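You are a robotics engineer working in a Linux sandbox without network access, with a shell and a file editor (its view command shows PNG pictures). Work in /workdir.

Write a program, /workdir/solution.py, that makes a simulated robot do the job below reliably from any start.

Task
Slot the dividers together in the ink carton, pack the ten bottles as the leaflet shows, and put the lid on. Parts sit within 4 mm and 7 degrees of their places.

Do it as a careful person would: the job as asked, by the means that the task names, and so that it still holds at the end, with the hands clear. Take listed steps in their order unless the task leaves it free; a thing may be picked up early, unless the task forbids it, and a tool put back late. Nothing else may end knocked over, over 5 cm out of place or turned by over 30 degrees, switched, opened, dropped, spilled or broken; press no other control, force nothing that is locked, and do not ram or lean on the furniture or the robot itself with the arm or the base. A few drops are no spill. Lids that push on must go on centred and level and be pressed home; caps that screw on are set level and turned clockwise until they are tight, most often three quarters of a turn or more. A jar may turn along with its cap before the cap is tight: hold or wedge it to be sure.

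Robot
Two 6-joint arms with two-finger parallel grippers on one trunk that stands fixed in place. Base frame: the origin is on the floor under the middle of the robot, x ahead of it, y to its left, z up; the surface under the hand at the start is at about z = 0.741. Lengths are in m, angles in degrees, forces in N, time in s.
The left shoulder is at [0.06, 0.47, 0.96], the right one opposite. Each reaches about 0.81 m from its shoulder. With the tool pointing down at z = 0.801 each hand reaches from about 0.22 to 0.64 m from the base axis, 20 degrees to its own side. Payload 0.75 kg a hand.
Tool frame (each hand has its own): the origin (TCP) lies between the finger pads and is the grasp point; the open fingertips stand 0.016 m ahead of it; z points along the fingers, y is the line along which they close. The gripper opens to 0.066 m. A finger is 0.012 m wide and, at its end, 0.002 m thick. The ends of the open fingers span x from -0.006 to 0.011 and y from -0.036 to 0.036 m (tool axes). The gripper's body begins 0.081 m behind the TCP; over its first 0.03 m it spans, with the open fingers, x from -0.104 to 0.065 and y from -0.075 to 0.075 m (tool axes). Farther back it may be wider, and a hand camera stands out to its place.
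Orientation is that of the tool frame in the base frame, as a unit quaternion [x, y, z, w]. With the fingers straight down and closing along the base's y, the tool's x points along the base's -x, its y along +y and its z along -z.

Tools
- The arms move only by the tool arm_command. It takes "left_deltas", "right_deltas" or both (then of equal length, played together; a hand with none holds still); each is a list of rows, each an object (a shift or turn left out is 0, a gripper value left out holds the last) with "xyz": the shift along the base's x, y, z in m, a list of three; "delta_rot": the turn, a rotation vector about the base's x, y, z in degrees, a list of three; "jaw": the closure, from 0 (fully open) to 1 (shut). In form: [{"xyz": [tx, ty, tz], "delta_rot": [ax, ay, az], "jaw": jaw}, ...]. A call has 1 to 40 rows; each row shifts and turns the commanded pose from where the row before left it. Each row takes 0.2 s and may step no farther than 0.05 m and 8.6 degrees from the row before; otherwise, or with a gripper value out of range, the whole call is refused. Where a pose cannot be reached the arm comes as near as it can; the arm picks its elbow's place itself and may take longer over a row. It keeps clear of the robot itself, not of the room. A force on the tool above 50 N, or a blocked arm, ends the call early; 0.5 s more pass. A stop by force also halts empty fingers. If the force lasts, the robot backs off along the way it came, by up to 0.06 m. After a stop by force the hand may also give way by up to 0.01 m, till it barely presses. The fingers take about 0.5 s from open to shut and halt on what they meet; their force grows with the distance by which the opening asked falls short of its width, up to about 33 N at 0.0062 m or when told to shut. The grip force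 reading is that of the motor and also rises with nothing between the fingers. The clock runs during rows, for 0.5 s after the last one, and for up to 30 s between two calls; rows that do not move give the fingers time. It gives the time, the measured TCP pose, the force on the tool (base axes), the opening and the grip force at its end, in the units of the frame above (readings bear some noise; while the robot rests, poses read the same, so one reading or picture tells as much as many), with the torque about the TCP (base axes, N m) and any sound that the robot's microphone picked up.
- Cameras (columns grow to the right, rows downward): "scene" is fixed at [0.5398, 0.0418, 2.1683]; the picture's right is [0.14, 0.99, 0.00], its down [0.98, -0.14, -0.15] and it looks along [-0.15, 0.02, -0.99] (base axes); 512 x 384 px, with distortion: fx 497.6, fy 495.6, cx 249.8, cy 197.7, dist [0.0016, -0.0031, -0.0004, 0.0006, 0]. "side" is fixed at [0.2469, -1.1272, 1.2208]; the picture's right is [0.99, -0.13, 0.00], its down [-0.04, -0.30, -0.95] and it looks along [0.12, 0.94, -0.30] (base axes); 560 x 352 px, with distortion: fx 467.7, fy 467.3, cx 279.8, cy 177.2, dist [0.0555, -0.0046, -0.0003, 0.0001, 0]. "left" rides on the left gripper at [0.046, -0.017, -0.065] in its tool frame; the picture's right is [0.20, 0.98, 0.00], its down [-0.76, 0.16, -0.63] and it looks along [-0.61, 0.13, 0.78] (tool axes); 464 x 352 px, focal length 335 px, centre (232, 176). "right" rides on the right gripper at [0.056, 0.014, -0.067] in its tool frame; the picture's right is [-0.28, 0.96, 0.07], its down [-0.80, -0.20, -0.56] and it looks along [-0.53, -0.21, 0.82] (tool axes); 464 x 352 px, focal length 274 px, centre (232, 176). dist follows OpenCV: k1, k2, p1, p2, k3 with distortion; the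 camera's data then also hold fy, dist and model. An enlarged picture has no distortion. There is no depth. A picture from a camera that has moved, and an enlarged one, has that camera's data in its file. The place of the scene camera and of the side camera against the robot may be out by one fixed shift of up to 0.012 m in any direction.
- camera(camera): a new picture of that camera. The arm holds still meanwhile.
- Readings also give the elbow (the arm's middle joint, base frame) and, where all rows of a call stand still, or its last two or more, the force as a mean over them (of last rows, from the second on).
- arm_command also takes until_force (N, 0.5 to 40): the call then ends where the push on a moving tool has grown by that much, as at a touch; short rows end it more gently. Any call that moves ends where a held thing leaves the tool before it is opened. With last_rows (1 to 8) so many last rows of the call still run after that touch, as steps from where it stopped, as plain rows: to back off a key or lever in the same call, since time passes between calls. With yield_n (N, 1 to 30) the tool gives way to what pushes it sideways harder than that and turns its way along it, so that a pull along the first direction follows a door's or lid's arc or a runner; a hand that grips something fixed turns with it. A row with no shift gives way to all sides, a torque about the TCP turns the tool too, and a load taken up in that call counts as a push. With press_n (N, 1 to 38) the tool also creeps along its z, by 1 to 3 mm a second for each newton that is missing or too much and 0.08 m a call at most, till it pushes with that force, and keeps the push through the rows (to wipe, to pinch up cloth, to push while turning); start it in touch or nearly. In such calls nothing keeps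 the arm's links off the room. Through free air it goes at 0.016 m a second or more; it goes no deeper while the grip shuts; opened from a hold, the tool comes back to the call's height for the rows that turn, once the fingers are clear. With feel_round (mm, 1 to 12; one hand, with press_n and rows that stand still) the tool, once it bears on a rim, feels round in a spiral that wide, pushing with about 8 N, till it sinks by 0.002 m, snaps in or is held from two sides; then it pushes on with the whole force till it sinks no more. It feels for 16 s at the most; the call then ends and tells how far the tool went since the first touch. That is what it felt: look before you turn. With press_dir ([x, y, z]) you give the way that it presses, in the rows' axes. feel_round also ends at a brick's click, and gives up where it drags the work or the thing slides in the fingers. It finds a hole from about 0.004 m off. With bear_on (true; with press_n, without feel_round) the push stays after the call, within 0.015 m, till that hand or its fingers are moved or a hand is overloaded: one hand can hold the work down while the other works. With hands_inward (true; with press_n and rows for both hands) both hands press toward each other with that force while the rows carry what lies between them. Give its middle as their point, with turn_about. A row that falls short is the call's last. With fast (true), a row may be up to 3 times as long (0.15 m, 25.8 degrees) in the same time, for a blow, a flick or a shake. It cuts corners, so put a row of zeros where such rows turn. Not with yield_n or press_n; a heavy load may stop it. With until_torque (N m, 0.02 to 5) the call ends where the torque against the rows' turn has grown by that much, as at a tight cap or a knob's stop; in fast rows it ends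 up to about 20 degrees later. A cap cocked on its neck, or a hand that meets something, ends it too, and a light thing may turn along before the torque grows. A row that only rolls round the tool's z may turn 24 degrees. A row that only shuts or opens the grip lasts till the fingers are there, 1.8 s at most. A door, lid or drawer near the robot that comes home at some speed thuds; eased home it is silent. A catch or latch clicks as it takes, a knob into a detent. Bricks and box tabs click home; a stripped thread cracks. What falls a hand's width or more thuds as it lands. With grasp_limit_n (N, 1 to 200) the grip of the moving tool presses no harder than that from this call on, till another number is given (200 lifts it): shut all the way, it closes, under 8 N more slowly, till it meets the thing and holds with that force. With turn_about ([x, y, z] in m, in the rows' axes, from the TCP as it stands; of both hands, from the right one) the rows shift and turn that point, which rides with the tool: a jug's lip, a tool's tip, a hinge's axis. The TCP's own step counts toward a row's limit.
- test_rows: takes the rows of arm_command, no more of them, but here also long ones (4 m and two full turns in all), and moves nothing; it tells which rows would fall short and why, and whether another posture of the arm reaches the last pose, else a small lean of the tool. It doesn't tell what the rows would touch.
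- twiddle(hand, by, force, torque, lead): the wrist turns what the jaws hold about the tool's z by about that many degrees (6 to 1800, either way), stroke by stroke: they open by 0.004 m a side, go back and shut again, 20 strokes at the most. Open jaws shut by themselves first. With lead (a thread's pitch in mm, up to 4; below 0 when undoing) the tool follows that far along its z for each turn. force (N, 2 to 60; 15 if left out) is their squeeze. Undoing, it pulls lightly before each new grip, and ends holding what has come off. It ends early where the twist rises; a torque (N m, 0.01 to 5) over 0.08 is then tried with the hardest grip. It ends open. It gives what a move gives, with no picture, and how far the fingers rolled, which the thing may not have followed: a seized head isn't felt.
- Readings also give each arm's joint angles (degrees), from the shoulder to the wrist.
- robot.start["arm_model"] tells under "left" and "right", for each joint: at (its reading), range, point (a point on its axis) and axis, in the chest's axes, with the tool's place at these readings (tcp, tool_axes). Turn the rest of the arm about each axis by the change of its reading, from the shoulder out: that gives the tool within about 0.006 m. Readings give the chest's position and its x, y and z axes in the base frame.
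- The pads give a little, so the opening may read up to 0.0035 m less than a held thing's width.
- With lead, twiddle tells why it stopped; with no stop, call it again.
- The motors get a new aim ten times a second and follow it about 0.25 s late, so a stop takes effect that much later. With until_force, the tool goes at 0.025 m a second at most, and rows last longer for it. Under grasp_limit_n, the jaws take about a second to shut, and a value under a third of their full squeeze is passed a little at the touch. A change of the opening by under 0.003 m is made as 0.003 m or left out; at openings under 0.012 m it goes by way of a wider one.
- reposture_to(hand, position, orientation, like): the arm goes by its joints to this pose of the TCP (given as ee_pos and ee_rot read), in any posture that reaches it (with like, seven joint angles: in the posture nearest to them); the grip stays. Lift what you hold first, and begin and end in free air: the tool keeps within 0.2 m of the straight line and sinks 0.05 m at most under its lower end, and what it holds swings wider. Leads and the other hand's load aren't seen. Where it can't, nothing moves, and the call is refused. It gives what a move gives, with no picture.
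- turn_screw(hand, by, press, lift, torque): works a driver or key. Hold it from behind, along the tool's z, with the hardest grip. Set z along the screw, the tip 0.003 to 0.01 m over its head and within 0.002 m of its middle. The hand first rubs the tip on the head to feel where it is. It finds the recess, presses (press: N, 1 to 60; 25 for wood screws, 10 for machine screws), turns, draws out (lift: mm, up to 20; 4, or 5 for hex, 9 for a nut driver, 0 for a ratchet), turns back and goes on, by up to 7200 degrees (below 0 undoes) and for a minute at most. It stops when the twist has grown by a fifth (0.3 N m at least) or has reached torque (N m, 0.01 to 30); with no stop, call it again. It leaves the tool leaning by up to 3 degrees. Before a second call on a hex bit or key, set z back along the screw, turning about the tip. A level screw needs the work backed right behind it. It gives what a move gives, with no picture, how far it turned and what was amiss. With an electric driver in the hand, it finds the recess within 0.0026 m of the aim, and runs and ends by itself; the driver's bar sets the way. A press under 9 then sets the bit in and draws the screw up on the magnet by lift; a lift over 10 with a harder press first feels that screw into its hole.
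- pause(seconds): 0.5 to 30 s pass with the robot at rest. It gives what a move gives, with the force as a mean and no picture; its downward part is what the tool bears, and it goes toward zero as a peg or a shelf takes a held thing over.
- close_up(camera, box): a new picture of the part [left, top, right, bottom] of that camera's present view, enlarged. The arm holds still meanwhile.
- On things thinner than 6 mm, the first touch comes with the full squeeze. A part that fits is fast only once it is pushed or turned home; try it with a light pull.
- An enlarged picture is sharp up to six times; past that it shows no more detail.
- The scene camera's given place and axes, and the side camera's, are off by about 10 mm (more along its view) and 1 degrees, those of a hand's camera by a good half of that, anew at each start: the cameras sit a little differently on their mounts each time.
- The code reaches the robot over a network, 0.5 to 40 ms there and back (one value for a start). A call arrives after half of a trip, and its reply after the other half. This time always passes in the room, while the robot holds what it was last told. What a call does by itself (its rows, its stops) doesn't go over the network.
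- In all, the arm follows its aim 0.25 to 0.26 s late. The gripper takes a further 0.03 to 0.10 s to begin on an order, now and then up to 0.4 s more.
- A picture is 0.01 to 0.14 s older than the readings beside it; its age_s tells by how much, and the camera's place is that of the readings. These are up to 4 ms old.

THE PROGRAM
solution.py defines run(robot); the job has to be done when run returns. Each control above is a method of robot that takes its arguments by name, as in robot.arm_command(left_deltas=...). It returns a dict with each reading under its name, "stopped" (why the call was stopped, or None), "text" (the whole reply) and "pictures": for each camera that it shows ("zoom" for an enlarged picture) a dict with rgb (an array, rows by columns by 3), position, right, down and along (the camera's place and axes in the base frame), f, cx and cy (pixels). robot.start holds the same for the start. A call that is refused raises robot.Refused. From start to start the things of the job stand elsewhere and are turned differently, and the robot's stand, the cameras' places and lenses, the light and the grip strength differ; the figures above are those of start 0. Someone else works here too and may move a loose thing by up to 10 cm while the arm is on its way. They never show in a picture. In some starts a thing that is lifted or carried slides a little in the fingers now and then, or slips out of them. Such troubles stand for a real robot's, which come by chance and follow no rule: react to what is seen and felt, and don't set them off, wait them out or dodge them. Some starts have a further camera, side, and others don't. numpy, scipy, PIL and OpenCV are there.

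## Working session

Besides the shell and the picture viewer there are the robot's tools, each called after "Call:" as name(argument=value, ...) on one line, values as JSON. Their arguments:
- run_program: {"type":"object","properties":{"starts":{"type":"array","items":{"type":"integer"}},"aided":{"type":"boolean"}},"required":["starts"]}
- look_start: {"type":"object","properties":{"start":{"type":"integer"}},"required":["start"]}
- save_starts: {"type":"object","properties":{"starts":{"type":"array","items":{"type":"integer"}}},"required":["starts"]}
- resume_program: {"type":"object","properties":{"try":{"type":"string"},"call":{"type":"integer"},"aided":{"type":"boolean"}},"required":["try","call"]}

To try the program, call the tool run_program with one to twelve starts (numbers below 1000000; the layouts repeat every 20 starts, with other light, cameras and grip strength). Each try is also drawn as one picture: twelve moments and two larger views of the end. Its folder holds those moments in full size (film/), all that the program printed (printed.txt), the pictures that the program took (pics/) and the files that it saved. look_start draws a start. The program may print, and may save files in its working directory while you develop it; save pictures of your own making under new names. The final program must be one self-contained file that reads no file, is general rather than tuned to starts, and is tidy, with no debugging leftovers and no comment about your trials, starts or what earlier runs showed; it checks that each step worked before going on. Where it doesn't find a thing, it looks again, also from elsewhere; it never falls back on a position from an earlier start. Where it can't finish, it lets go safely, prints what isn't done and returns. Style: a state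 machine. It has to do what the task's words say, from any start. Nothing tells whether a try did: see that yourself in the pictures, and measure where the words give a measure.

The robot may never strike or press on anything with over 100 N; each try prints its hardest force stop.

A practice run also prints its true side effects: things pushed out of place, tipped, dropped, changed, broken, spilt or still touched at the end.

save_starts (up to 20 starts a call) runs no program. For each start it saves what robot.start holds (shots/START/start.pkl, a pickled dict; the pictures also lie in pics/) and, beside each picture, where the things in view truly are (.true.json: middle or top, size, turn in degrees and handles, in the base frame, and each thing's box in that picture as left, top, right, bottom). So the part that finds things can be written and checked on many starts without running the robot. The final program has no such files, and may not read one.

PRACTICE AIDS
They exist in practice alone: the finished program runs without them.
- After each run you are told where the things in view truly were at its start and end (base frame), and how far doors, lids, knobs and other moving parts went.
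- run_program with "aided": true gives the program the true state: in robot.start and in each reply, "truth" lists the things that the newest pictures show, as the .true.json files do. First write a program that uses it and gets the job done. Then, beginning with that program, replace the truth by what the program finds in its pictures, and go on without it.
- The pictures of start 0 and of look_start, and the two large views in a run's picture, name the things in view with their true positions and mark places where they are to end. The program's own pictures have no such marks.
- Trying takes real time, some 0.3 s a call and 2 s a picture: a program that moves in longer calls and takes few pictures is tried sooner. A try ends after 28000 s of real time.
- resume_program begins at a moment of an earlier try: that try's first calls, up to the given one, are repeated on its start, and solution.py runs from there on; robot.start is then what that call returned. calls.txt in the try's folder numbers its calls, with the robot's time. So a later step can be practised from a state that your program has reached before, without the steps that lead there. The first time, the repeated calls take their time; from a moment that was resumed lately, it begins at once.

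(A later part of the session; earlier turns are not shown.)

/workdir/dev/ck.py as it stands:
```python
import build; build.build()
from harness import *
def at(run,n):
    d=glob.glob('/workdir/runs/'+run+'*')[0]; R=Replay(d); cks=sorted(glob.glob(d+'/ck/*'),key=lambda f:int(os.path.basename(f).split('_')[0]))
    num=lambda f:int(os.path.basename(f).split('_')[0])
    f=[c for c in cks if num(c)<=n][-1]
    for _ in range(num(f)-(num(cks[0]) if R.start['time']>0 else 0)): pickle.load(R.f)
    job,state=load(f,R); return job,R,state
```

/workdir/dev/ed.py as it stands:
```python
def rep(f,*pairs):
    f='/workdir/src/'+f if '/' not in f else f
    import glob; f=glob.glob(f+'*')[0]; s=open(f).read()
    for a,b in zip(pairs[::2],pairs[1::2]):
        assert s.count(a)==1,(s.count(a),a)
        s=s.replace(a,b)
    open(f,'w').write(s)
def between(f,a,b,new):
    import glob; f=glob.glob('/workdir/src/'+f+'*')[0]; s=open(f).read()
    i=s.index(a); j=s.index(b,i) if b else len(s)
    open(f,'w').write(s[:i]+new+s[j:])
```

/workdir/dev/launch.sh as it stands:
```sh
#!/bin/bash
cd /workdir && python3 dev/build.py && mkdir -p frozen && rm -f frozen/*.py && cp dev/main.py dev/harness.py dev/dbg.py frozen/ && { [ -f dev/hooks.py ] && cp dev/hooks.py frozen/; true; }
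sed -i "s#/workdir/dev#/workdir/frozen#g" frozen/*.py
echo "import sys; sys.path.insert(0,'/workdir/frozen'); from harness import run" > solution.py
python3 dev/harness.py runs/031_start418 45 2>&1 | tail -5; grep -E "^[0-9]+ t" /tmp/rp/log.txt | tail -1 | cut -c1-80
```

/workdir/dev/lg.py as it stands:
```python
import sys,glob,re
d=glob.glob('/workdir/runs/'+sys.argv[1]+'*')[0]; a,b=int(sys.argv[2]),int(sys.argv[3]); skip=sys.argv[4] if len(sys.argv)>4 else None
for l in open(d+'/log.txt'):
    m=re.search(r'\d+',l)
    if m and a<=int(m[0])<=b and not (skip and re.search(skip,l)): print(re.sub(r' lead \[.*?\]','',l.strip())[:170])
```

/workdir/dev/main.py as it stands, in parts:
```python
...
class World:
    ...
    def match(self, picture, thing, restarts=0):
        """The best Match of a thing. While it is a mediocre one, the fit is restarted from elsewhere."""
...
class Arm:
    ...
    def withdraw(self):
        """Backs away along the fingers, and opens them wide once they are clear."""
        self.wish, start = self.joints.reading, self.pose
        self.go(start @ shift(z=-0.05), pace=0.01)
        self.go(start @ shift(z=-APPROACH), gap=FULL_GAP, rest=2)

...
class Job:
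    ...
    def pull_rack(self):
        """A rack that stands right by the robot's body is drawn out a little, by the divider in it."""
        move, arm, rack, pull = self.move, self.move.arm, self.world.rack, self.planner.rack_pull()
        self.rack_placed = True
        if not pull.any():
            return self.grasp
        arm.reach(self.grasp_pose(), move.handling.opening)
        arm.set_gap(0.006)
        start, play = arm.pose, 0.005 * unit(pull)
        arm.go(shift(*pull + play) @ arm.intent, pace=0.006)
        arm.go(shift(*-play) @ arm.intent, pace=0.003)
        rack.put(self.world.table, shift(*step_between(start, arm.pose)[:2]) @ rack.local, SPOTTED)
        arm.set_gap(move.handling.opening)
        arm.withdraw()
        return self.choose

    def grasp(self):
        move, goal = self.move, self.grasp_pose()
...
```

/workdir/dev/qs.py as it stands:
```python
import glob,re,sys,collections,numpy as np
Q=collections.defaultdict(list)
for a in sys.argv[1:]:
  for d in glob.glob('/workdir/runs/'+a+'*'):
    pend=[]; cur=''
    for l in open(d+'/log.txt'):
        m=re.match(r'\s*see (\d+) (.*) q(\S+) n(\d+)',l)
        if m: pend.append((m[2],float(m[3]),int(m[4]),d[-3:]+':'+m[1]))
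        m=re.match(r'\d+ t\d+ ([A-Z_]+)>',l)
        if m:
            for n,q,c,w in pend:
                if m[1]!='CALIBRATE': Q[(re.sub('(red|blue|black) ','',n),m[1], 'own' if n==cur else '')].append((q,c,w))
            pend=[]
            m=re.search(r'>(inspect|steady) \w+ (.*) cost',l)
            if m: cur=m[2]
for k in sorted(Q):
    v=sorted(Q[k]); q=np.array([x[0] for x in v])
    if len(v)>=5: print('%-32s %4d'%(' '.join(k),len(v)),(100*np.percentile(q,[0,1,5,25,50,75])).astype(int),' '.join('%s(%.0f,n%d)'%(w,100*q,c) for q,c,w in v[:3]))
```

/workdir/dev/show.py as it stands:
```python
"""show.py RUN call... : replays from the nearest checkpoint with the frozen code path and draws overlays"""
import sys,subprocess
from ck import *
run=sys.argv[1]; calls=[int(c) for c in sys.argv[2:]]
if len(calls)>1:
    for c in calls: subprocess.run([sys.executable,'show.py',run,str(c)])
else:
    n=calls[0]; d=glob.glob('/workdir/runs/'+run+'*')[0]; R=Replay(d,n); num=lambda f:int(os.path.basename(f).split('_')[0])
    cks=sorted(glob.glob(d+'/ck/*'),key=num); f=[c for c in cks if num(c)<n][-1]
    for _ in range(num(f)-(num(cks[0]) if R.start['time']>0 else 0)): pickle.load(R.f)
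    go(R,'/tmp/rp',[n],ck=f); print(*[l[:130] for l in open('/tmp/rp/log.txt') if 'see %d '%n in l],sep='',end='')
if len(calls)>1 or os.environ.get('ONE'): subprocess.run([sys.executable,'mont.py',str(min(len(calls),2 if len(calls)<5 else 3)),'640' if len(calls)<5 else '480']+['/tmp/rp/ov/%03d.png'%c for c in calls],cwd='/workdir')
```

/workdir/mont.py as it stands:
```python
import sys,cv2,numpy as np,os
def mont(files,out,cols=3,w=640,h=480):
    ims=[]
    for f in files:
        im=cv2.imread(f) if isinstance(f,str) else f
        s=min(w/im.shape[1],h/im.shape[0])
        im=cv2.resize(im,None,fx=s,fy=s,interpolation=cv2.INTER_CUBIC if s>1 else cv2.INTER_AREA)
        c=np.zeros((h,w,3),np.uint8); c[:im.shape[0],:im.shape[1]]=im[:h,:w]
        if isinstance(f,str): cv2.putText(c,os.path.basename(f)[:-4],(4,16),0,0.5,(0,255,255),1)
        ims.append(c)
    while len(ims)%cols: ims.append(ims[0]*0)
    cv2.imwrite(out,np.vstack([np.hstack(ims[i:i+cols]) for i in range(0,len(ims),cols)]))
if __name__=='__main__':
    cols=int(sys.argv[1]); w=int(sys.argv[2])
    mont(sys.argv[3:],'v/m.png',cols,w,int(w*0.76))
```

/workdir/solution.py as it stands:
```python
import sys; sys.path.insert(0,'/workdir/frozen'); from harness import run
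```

```bash
cd /workdir/dev && export OMP_NUM_THREADS=1 && python3 lg.py 048_start833 112 175 'mv|bottle' | cut -c1-150 | head -50; sed -i "s#for d in glob.glob('/workdir/runs/'+a+'\*'):#for d in [f[:-8] for f in glob.glob('/workdir/runs/'+a+'*/log.txt')]:#" qs.py; python3 qs.py 045 048 03[6-9]
```

```text
see 113 long divider q0.32 n149 [0 0 0 0 0 0] sd [8.5 0.3 5 0.3 8 0.3] FAIL
see 115 long divider q0.75 n539 [-0.4 -0.3 1 -0.1 -0.1 0.3] sd [0.4 0.4 0.3 0.2 0.1 0.2]
see 119 long divider q0.32 n148 [0.4 0.1 -1 0.1 0.1 -0.2] sd [8.5 0.3 5 0.3 8 0.3] FAIL
see 121 long divider q0.73 n638 [-0.4 -0.1 0.7 -0.1 -0.1 0.2] sd [0.4 0.4 0.5 0.2 0.2 0.2]
see 122 carton q0.95 n140 [0 -0.2 0.1 0 0 -0.1] sd [1.7 0.1 0.2 0.1 0.1 0.1]
124 t280 ALIGN>lower est [0.2 2.4 63.2 0.5 0.5 -17] true-est [0.6 -0.4 0.8] tilt 1
127 t283 LOWER>straighten est [1.4 -0.1 38.6 0.2 0.3 -17.1] true-est [0.7 0.1 0.5] tilt 0
see 129 long divider q0.59 n146 [0.4 0.1 0.2 0.1 -0.1 0] sd [0.7 0.1 0.7 0.2 0.4 0.1]
see 129 carton q0.93 n116 [-0.2 -0.1 -0.2 0 0 0] sd [1.1 0.1 0.1 0.1 0.1 0.2]
see 131 long divider q0.58 n151 [0.1 -0.1 0 -0.1 0 0] sd [0.7 0.1 0.7 0.2 0.4 0.1]
see 131 carton q0.91 n116 [0 0.1 0 0 0 0] sd [1 0.1 0.1 0.1 0.1 0.2]
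131 t286 STRAIGHTEN>lower est [-0.2 -0.4 37.5 -0.1 0.1 -0.1] true-est [-0.3 -0.5 0.6] tilt 0
134 t290 LOWER>stand_up est [-0.5 -1.2 -0.2 -0.2 0.1 -0.2] true-est [0 0.3 0.2] tilt 0
see 138 carton q0.83 n103 [-0.3 -0.2 0 0 0 0] sd [0.4 0.1 0.1 0.1 0.1 0.3]
see 138 long divider q0.71 n396 [-0.2 0.2 0 0.1 0 0] sd [0.3 0.1 0.3 0.1 0.2 0.1]
see 140 carton q0.80 n110 [-0.2 0.3 0 0 0 0.1] sd [0.4 0.1 0.1 0.1 0.1 0.4]
see 140 long divider q0.77 n396 [-0.1 -0.8 0.1 0.1 0 -0.1] sd [0.3 0.1 0.3 0.1 0.2 0.1]
140 t298 STAND_UP>release est [0 -0.8 0.1 0.1 0 -0.1] true-est [-0.5 0 0] tilt 0
143 t302 RELEASE>verify
see 144 carton q0.88 n364 [0.5 0 0 0 0 0] sd [0.3 0.1 0.2 0.1 0.1 0.1]
see 144 long divider q0.77 n342 [-0.4 0.2 0 0.1 0 0] sd [0.3 0.1 0.3 0.1 0.2 0.1]
144 t302 VERIFY>choose est [-0.3 0.2 0 0 0 0] true-est [-0.2 -1.1 0] tilt 1
144 t302 CHOOSE>choose_first_short
144 t302 CHOOSE_FIRST_SHORT>steady left short divider cost 4.5 at [328.3 303.5] -> seat [65.8 0 -90] q [-50.4 36.1 87 -4.2 48 13.1] tilt 10
see 147 carton q0.97 n209 [0.3 -0.4 0 0 0 0] sd [0.1 0.2 0.3 0.1 0.1 0.1]
see 147 long divider q0.89 n120 [-0.3 -0.1 0.2 0 0.1 0] sd [0.2 0.3 0.4 0.1 0.2 0.2]
153 t332 STEADY>inspect
see 155 rack q0.80 n129 [0 0.2 0.1 0 0 0.6] sd [0.2 0.1 0.3 0.1 0.1 0.2]
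see 155 short divider q0.90 n41 [0.2 1.5 0.5 -2.1 0 0.2] sd [0.8 0.7 0.5 0.7 0.4 0.5]
see 155 short divider q0.84 n199 [0.9 2.9 0.4 -0.4 -0.3 0.1] sd [0.6 0.2 0.5 0.3 0.4 0.1]
see 155 short divider q0.91 n153 [-2.2 2 0.5 -0.2 -0.6 -0.2] sd [0.6 0.4 0.5 0.3 0.4 0.2]
see 155 short divider q0.82 n30 [0 0 0 0.7 0 -0.3] sd [0.7 0.5 0.3 0.6 0.2 0.5]
see 155 short divider q0.86 n104 [0 0.1 0 0.1 0 0] sd [0.4 0.3 0.4 0.3 0.2 0.1]
155 t336 INSPECT>grasp
160 t341 GRASP>take_up
see 162 rack q0.85 n89 [-0.3 -0.5 0 0 0 0.2] sd [0.2 0.1 0.3 0.1 0.1 0.1]
163 t344 TAKE_UP>carry
164 t347 CARRY>align
see 165 short divider q0.77 n100 [-0.6 -0.2 1 -0.1 -0.4 0] sd [0.5 0.1 0.4 0.1 0.4 0.1]
see 168 short divider q0.79 n116 [0.2 0 -1.1 -0.1 0.3 0] sd [0.5 0.1 0.4 0.1 0.4 0.1]
see 168 carton q0.85 n194 [0.1 -0.5 0 0 0 0] sd [0.1 0.2 0.2 0.1 0.1 0.1]
see 168 long divider q0.74 n388 [0.1 -0.2 -0.1 0 0 0] sd [0.1 0.2 0.2 0.1 0.2 0.1]
170 t352 ALIGN>lower est [-0.6 -0.2 65.8 -0.1 0 0] true-est [0.2 -0.9 0.3] tilt 0
bottle ALIGN                      521 [52 63 70 78 82 86] 831:552(52,n29) 803:585(59,n59) 811:731(59,n110)
bottle ALIGN own                 1157 [52 67 76 83 86 87] 710:537(52,n46) 825:702(56,n72) 825:269(57,n44)
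bottle EASE own                     5 [80 80 80 80 81 84] 828:518(80,n29) 807:585(80,n41) 816:557(81,n138)
bottle INSPECT                    317 [63 68 73 79 83 87] 609:524(63,n52) 710:757(66,n120) 800:598(67,n116)
bottle INSPECT own                731 [67 72 77 82 85 87] 710:757(67,n103) 710:742(70,n132) 614:714(71,n141)
bottle RECENTRE                    50 [73 74 77 82 84 87] 706:673(73,n28) 710:750(76,n102) 706:656(77,n33)
bottle RECENTRE own                93 [68 71 78 84 86 89] 710:765(68,n73) 710:750(72,n107) 710:765(74,n105)
bottle RECOVER                     71 [65 67 69 77 81 85] 808:865(65,n126) 808:863(68,n132) 805:655(68,n138)
bottle RECOVER own                 56 [18 21 56 77 81 83] 704:501(18,n159) 704:503(25,n153) 704:505(29,n53)
bottle REVIEW                     555 [56 64 68 75 80 84] 825:782(57,n40) 609:591(61,n133) 815:654(62,n144)
bottle REVIEW own                 347 [66 68 73 79 82 84] 831:602(66,n58) 833:572(67,n58) 811:634(68,n54)
bottle SURVEY                     172 [76 81 83 87 89 91] 828:87(76,n206) 828:87(81,n207) 812:201(82,n204)
bottle SURVEY own                   6 [83 83 84 90 90 90] 812:517(83,n204) 802:421(90,n205) 803:415(90,n207)
bottle VERIFY                    1009 [52 64 71 79 83 87] 824:467(52,n17) 831:565(56,n61) 831:599(57,n109)
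bottle VERIFY own                1043 [59 68 74 81 84 87] 710:551(59,n143) 710:755(60,n125) 803:504(63,n136)
carton ALIGN                      560 [51 60 66 85 89 92] 710:666(51,n27) 831:787(57,n0) 706:814(59,n397)
carton EASE                         8 [87 87 87 89 90 90] 807:585(87,n74) 808:120(89,n108) 816:557(89,n199)
carton INSPECT                    122 [74 75 79 85 87 91] 706:664(74,n498) 710:742(75,n206) 706:648(76,n502)
carton INSPECT own                 33 [70 75 86 89 91 93] 614:64(70,n369) 815:66(86,n265) 816:68(87,n279)
carton RECENTRE                    45 [77 77 83 87 90 93] 706:688(77,n116) 710:750(78,n148) 703:414(83,n119)
carton RECOVER                     51 [48 48 76 83 88 91] 614:148(48,n272) 614:128(48,n274) 808:865(76,n313)
carton REVIEW                     108 [66 67 73 78 81 83] 833:572(66,n223) 815:654(67,n318) 815:684(68,n307)
carton STAND_UP                    74 [74 76 77 85 88 90] 707:108(74,n81) 827:138(77,n76) 827:152(77,n76)
carton STEADY                      35 [89 89 89 94 96 97] 825:106(89,n206) 719:127(89,n220) 614:195(89,n236)
carton STRAIGHTEN                  74 [62 69 79 86 92 94] 808:111(62,n112) 822:106(72,n157) 828:129(76,n124)
carton SURVEY                      28 [50 50 59 81 84 87] 614:141(50,n701) 614:161(50,n701) 805:669(76,n678)
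carton VERIFY                     628 [73 76 79 85 88 91] 710:755(73,n209) 815:414(73,n264) 815:467(73,n348)
carton VERIFY own                  32 [68 73 85 89 91 93] 614:82(68,n364) 827:81(85,n277) 719:63(86,n260)
lid ALIGN own                     148 [35 68 71 79 84 88] 609:610(35,n379) 827:613(68,n368) 828:637(69,n72)
lid INSPECT own                    40 [86 86 88 92 94 95] 614:735(86,n298) 818:614(88,n272) 815:686(88,n301)
lid RECOVER own                     9 [77 77 78 81 85 89] 811:701(77,n313) 811:703(80,n320) 811:705(81,n355)
lid SURVEY                         26 [78 81 90 91 92 93] 815:251(78,n584) 828:87(90,n540) 812:201(90,n584)
lid VERIFY own                     36 [64 67 83 90 92 94] 812:733(64,n331) 831:805(75,n323) 719:684(86,n329)
long divider ALIGN                417 [32 71 76 83 88 92] 833:119(32,n148) 833:113(32,n149) 811:731(63,n99)
long divider ALIGN own             95 [51 51 58 69 72 76] 808:266(51,n86) 614:166(51,n136) 808:312(52,n98)
long divider EASE                   6 [79 79 79 82 83 86] 710:229(79,n208) 707:240(82,n193) 828:518(83,n79)
long divider INSPECT              120 [69 75 80 87 92 95] 831:709(69,n85) 801:254(75,n215) 609:483(76,n121)
long divider INSPECT own           78 [27 37 69 76 79 83] 831:118(27,n440) 831:120(41,n324) 803:121(68,n404)
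long divider RECENTRE              35 [78 78 79 88 93 95] 616:654(78,n40) 707:573(79,n34) 710:765(80,n27)
long divider RECOVER               38 [75 75 76 80 86 90] 815:237(75,n253) 710:773(76,n202) 803:403(76,n316)
long divider RECOVER own           13 [64 64 64 66 77 79] 614:126(64,n137) 614:123(64,n138) 614:143(66,n131)
long divider REVIEW               108 [72 74 76 85 88 91] 825:782(72,n143) 825:812(74,n136) 825:752(74,n141)
long divider STAND_UP own         102 [25 27 43 67 74 78] 704:145(25,n332) 704:167(27,n321) 823:94(31,n421)
long divider STEADY                35 [69 69 71 75 79 85] 831:164(69,n121) 829:154(71,n119) 706:104(71,n155)
long divider STRAIGHTEN own        70 [61 61 63 68 73 77] 816:123(61,n130) 609:130(61,n146) 609:128(62,n133)
long divider SURVEY                31 [64 64 64 74 76 79] 831:12(64,n755) 827:12(64,n762) 718:12(65,n711)
long divider VERIFY               593 [66 75 78 84 90 93] 833:181(66,n338) 833:182(66,n339) 827:194(74,n330)
long divider VERIFY own            34 [64 64 65 70 74 76] 831:161(64,n380) 803:177(64,n405) 609:141(67,n377)
rack ALIGN                          6 [54 54 54 57 58 60] 808:252(54,n58) 808:268(57,n75) 808:301(58,n51)
rack INSPECT                      175 [50 61 72 80 83 85] 831:120(50,n55) 831:122(51,n120) 811:120(65,n68)
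rack SURVEY                        32 [75 75 75 83 85 87] 808:112(75,n245) 808:149(75,n245) 802:136(76,n214)
rack TAKE_UP                      153 [49 56 64 80 82 84] 827:91(49,n42) 812:115(55,n44) 802:92(57,n27)
short divider ALIGN               665 [64 72 79 89 93 96] 808:237(64,n153) 710:814(67,n28) 616:490(67,n32)
short divider ALIGN own           502 [57 71 74 83 88 93] 710:242(58,n225) 707:247(68,n142) 707:198(69,n125)
short divider EASE                  5 [85 85 86 94 94 95] 828:518(85,n28) 807:585(94,n41) 828:518(94,n100)
short divider EASE own              8 [76 76 78 85 89 91] 707:240(76,n182) 707:240(84,n87) 825:179(86,n55)
short divider INSPECT             443 [28 62 81 91 94 96] 831:120(28,n72) 831:118(31,n105) 831:120(36,n154)
short divider INSPECT own         470 [74 79 84 89 91 93] 609:187(74,n200) 815:172(76,n83) 609:152(78,n245)
short divider RECENTRE             77 [83 83 85 92 95 97] 706:750(83,n25) 707:334(84,n62) 710:750(84,n90)
short divider RECOVER              63 [60 70 79 86 92 94] 710:773(60,n114) 803:401(77,n190) 803:401(78,n86)
short divider RECOVER own          36 [77 77 79 86 90 94] 815:237(77,n137) 815:235(79,n121) 800:212(79,n130)
short divider REVIEW              381 [70 78 83 90 93 96] 831:604(70,n4) 833:572(71,n122) 831:738(76,n47)
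short divider SURVEY              127 [77 77 79 82 85 88] 815:12(77,n252) 827:12(77,n252) 815:12(78,n252)
short divider VERIFY             1171 [66 77 83 89 93 96] 609:328(66,n122) 816:527(74,n19) 831:537(74,n21)
short divider VERIFY own          355 [75 80 86 93 96 97] 609:214(75,n70) 833:215(78,n132) 614:300(79,n97)
```

```bash
cd /workdir/dev && export OMP_NUM_THREADS=1 && python3 lg.py 045_start831 103 134 'mv|bottle' | cut -c1-150 | head -50; grep -c "PULL_RACK>choose" ../runs/0[34]*/log.txt | grep -v ":0" | tr '\n' ' '; python3 show.py 045_start831 106 118 120 122 >/dev/null
```

```text
103 t227 RELEASE>verify
see 104 carton q0.95 n260 [-0.7 1.5 -0.1 0 0 0.2] sd [0.2 0.1 0.2 0.1 0.1 0.1]
104 t227 VERIFY>choose est [-1.1 0.7 0 0 0 0]
104 t227 CHOOSE>inspect left long divider cost 1.2 at [345.4 413.4] -> seat [0 0 0] q [-60.2 46.8 69.1 2.5 64.1 87.5] tilt 0
see 106 rack q0.82 n73 [0.2 0.2 0 0 0 -0.2] sd [0.2 0.1 0.3 0.1 0.1 0.2]
see 106 long divider q0.84 n413 [-0.1 -4 0.1 -4.4 0 0.2] sd [0.3 0.2 0.4 0.2 0.3 0.1]
see 106 short divider q0.83 n52 [0 -0.2 -0.1 -0.4 0 0.3] sd [0.3 0.4 0.3 0.3 0.2 0.6]
see 106 short divider q0.92 n139 [-0.5 0.4 0.1 0.3 0 0.1] sd [0.3 0.2 0.3 0.3 0.2 0.2]
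see 106 short divider q0.95 n84 [1.6 0.9 0 0.8 -0.1 0.1] sd [0.4 0.3 0.4 0.4 0.2 0.2]
see 106 long divider q0.84 n360 [0 0 0 0 0 0] sd [0.3 0.2 0.4 0.2 0.2 0.1]
106 t232 INSPECT>pull_rack
116 t244 PULL_RACK>choose
116 t244 CHOOSE>inspect left long divider cost 0.8 at [371.4 413.1] -> seat [0 0 0] q [-60.2 46.8 69.1 2.5 64.1 87.5] tilt 0
see 118 rack q0.84 n63 [0.8 16.5 0 0 0 0.2] sd [0.2 0.1 0.3 0.1 0.1 0.2]
see 118 long divider q0.27 n440 [0 0 0 0 0 0] sd [0.4 0.2 0.4 0.2 0.2 0.2] FAIL
see 118 short divider q0.31 n105 [0 0 0 0 0 0] sd [0.3 0.3 0.4 0.3 0.2 0.3] FAIL
see 118 short divider q0.40 n93 [0 0 0 0 0 0] sd [0.5 0.4 0.4 0.4 0.2 0.3] FAIL
see 120 rack q0.50 n55 [-0.5 0 0 0 0 0] sd [0.1 1.5 0.3 0.1 0.1 0.2]
see 120 long divider q0.41 n324 [0 0 0 0 0 0] sd [0.4 1.5 0.4 0.2 0.2 0.2] FAIL
see 120 short divider q0.57 n74 [0 0 0 0 0 0] sd [0.3 1.6 0.4 0.3 0.2 0.6] FAIL
see 120 short divider q0.36 n154 [0 0 0 0 0 0] sd [0.3 1.6 0.4 0.3 0.2 0.3] FAIL
see 120 short divider q0.28 n72 [0 0 0 0 0 0] sd [0.4 1.6 0.4 0.4 0.2 0.3] FAIL
see 122 rack q0.51 n120 [0.2 0 0.1 0 0 0] sd [0.1 2.2 0.3 0.1 0.1 0.2]
see 122 long divider q0.72 n629 [0 -12.6 -0.6 9.4 0 -0.2] sd [0.2 0.3 0.4 0.3 0.3 0.1]
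see 122 short divider q0.86 n106 [2.4 -3 0.1 7.7 0 -0.5] sd [0.4 0.3 0.6 0.3 0.5 0.2]
see 122 short divider q0.95 n98 [0 -9.1 0 -0.1 0 -0.4] sd [0.3 0.4 0.6 0.3 0.3 0.4]
see 122 short divider q0.85 n212 [0.5 -7.1 0.2 0 -0.1 -0.1] sd [0.2 0.3 0.5 0.3 0.3 0.2]
see 122 short divider q0.82 n126 [1.1 -4.1 0.3 1.8 0.1 -0.1] sd [0.3 0.5 0.4 0.6 0.2 0.2]
see 122 long divider q0.72 n683 [0 0 0 0 0 0] sd [0.1 0.2 0.3 0.2 0.2 0.1]
122 t254 INSPECT>grasp
130 t266 GRASP>take_up
see 132 rack q0.64 n33 [0 0 0 0 0 0.1] sd [0.3 1.6 0.3 0.1 0.1 0.3]
133 t268 TAKE_UP>carry
134 t272 CARRY>align
../runs/030_start311/log.txt:1 ../runs/032_start404/log.txt:1 ../runs/032_start413/log.txt:1 ../runs/032_start511/log.txt:1 ../runs/036_start704/log.txt:1 ../runs/037_start811/log.txt:1 ../runs/045_start824/log.txt:1 ../runs/045_start831/log.txt:1 ../runs/047_start833/log.txt:1 [ WARN:0@0.044] global loadsave.cpp:275 findDecoder imread_('/tmp/rp/ov/120.png'): can't open/read file: check file path/integrity
Traceback (most recent call last):
  File "/workdir/mont.py", line 15, in <module>
    mont(sys.argv[3:],'v/m.png',cols,w,int(w*0.76))
    ~~~~^^^^^^^^^^^^^^^^^^^^^^^^^^^^^^^^^^^^^^^^^^^
  File "/workdir/mont.py", line 6, in mont
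    s=min(w/im.shape[1],h/im.shape[0])
            ^^^^^^^^
AttributeError: 'NoneType' object has no attribute 'shape'
```

View /workdir/v/m.png

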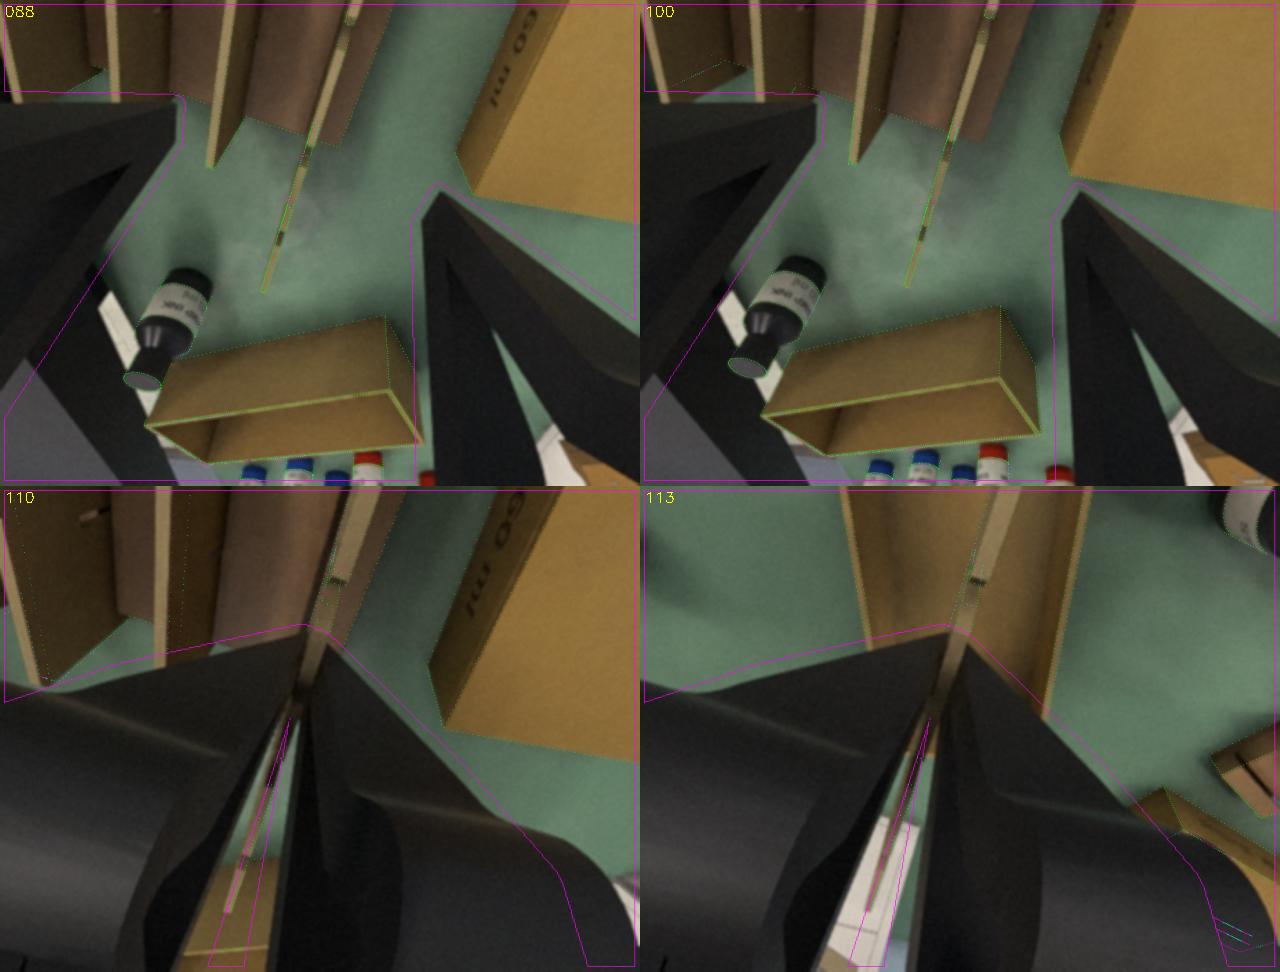

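```bash
cd /workdir/runs && for f in $(grep -l "PULL_RACK>choose" 0[34]*/log.txt); do echo -n "$f "; grep -A8 "PULL_RACK>choose" $f | grep -m1 " rack q" | cut -c1-70; done; python3 - <<'E'
import glob,re
for f in sorted(glob.glob('/workdir/runs/0[34]*/log.txt')):
    pend=[]
    for l in open(f):
        m=re.match(r'\s*see (\d+) rack q(\S+) n(\d+) \[(\S+) (\S+) (\S+)',l)
        if m and max(abs(float(m[k])) for k in (4,5,6))>4.5: pend.append(l.strip()[:60])
        m=re.match(r'\d+ t\d+ ([A-Z_]+)>',l)
        if m:
            if m[1] not in('CALIBRATE','SURVEY') and '047' not in f and '034_' not in f:
                for p in pend: print(f[14:26],m[1],p)
            pend=[]
E
```

```text
030_start311/log.txt     see 120 rack q0.77 n107 [-0.6 -4.1 -0.1 0 0 0.1] sd [0.1 0.1 0.3 0
032_start404/log.txt     see 99 rack q0.80 n59 [-1.7 3.9 0 0 0 0.9] sd [0.2 0.1 0.3 0.1 0.1
032_start413/log.txt     see 100 rack q0.74 n102 [-0.4 0.9 -0.1 0 0 0.3] sd [0.2 0.1 0.3 0.
032_start511/log.txt     see 125 rack q0.74 n114 [-1.2 5.7 -0.1 0 0 -0.1] sd [0.1 0.1 0.3 0
036_start704/log.txt     see 99 rack q0.75 n109 [-1 -3.6 0 0 0 1.2] sd [0.2 0.1 0.3 0.1 0.1
037_start811/log.txt     see 120 rack q0.65 n68 [1 -1 0 0 0 0.2] sd [0.2 0.1 0.3 0.1 0.1 0.
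045_start824/log.txt     see 95 rack q0.73 n76 [-0.4 2.5 0 0 0 0.6] sd [0.2 0.1 0.3 0.1 0.1
045_start831/log.txt     see 118 rack q0.84 n63 [0.8 16.5 0 0 0 0.2] sd [0.2 0.1 0.3 0.1 0.
047_start833/log.txt     see 100 rack q0.78 n55 [0.1 11.3 0 0 0 0.7] sd [0.2 0.1 0.3 0.1 0.
030_start314 INSPECT see 121 rack q0.60 n156 [-0.1 5.3 0.1 0 0 0] sd [0.1 0.3 0.3
032_start402 INSPECT see 152 rack q0.77 n74 [0.1 4.6 0.1 0 0 0.4] sd [0.3 0.2 0.3
032_start412 INSPECT see 171 rack q0.71 n77 [0.2 -6.2 0.1 0 0 0] sd [0.3 0.1 0.3 
032_start511 INSPECT see 125 rack q0.74 n114 [-1.2 5.7 -0.1 0 0 -0.1] sd [0.1 0.1
033_start205 INSPECT see 148 rack q0.48 n132 [-3.7 -4.6 0 0 0 0] sd [0.1 0.1 0.3 
033_start205 RECOVER see 175 rack q0.88 n27 [9.1 -0.1 0.1 0 0 -0.6] sd [0.9 7 0.3
033_start205 RECOVER see 177 rack q0.71 n102 [2.1 -7.7 0.1 0 0 1.9] sd [0.3 0.2 0
033_start205 TAKE_UP see 200 rack q0.70 n95 [-4.9 -2.5 1.9 2.1 -3.9 0.5] sd [0.1 
033_start205 INSPECT see 215 rack q0.75 n120 [8.9 -8.9 -2.5 -2.3 0 0] sd [0.3 0.2
033_start205 TAKE_UP see 266 rack q0.59 n157 [-5 -1.8 -6.8 2.7 -2 0.5] sd [0.1 0.
033_start205 INSPECT see 357 rack q0.51 n81 [-7.1 -0.1 0 0 0 0.6] sd [0.1 1.5 0.3
033_start406 INSPECT see 135 rack q0.60 n111 [5.5 8.3 0 0 0 0.8] sd [0.2 0.1 0.3 
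033_start406 INSPECT see 137 rack q0.61 n63 [9.9 -0.1 0 0 0 0.1] sd [0.3 0.1 0.3 
033_start406 RECOVER see 164 rack q0.61 n62 [-8.9 1.7 0 0 0 0] sd [0.2 0.1 0.3 0.
033_start406 RECOVER see 255 rack q0.74 n36 [-4.8 0 0 0 0 0.4] sd [0.2 1.6 0.3 0.
033_start406 INSPECT see 295 rack q0.54 n107 [3.3 4.8 -0.1 0 0 0] sd [0.1 0.1 0.2
033_start406 INSPECT see 515 rack q0.52 n103 [3.6 5.1 0.2 0 0 0.8] sd [0.4 0.1 0.
033_start406 RECOVER see 545 rack q0.62 n63 [6.8 3.9 0 0 0 0.2] sd [0.4 0.2 0.3 0
036_start707 INSPECT see 124 rack q0.72 n188 [0 5.2 0.1 0 0 0.1] sd [0.2 0.2 0.3 
036_start710 INSPECT see 168 rack q0.81 n111 [0.6 5.4 0.1 0 0 0.3] sd [0.2 0.1 0.
037_start812 INSPECT see 154 rack q0.75 n182 [-0.4 -5.3 -0.1 0 0 0.2] sd [0.1 0.2
045_start818 INSPECT see 173 rack q0.81 n77 [-0.4 5.9 0 0 0 -0.7] sd [0.3 0.1 0.3
045_start830 INSPECT see 158 rack q0.75 n136 [-0.2 4.9 0 0 0 -0.1] sd [0.2 0.2 0.
045_start831 INSPECT see 118 rack q0.84 n63 [0.8 16.5 0 0 0 0.2] sd [0.2 0.1 0.3 
```

```bash
cd /workdir/dev && export OMP_NUM_THREADS=1 && python3 - <<'E'
from ed import *
rep('70','''        arm.withdraw()
        return self.choose

    def grasp(self):''','''        arm.withdraw()
        return self.survey

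    def grasp(self):''')
E
./launch.sh | tail -2
```

```text
2323 lines
44 t128 INSPECT>grasp 
```

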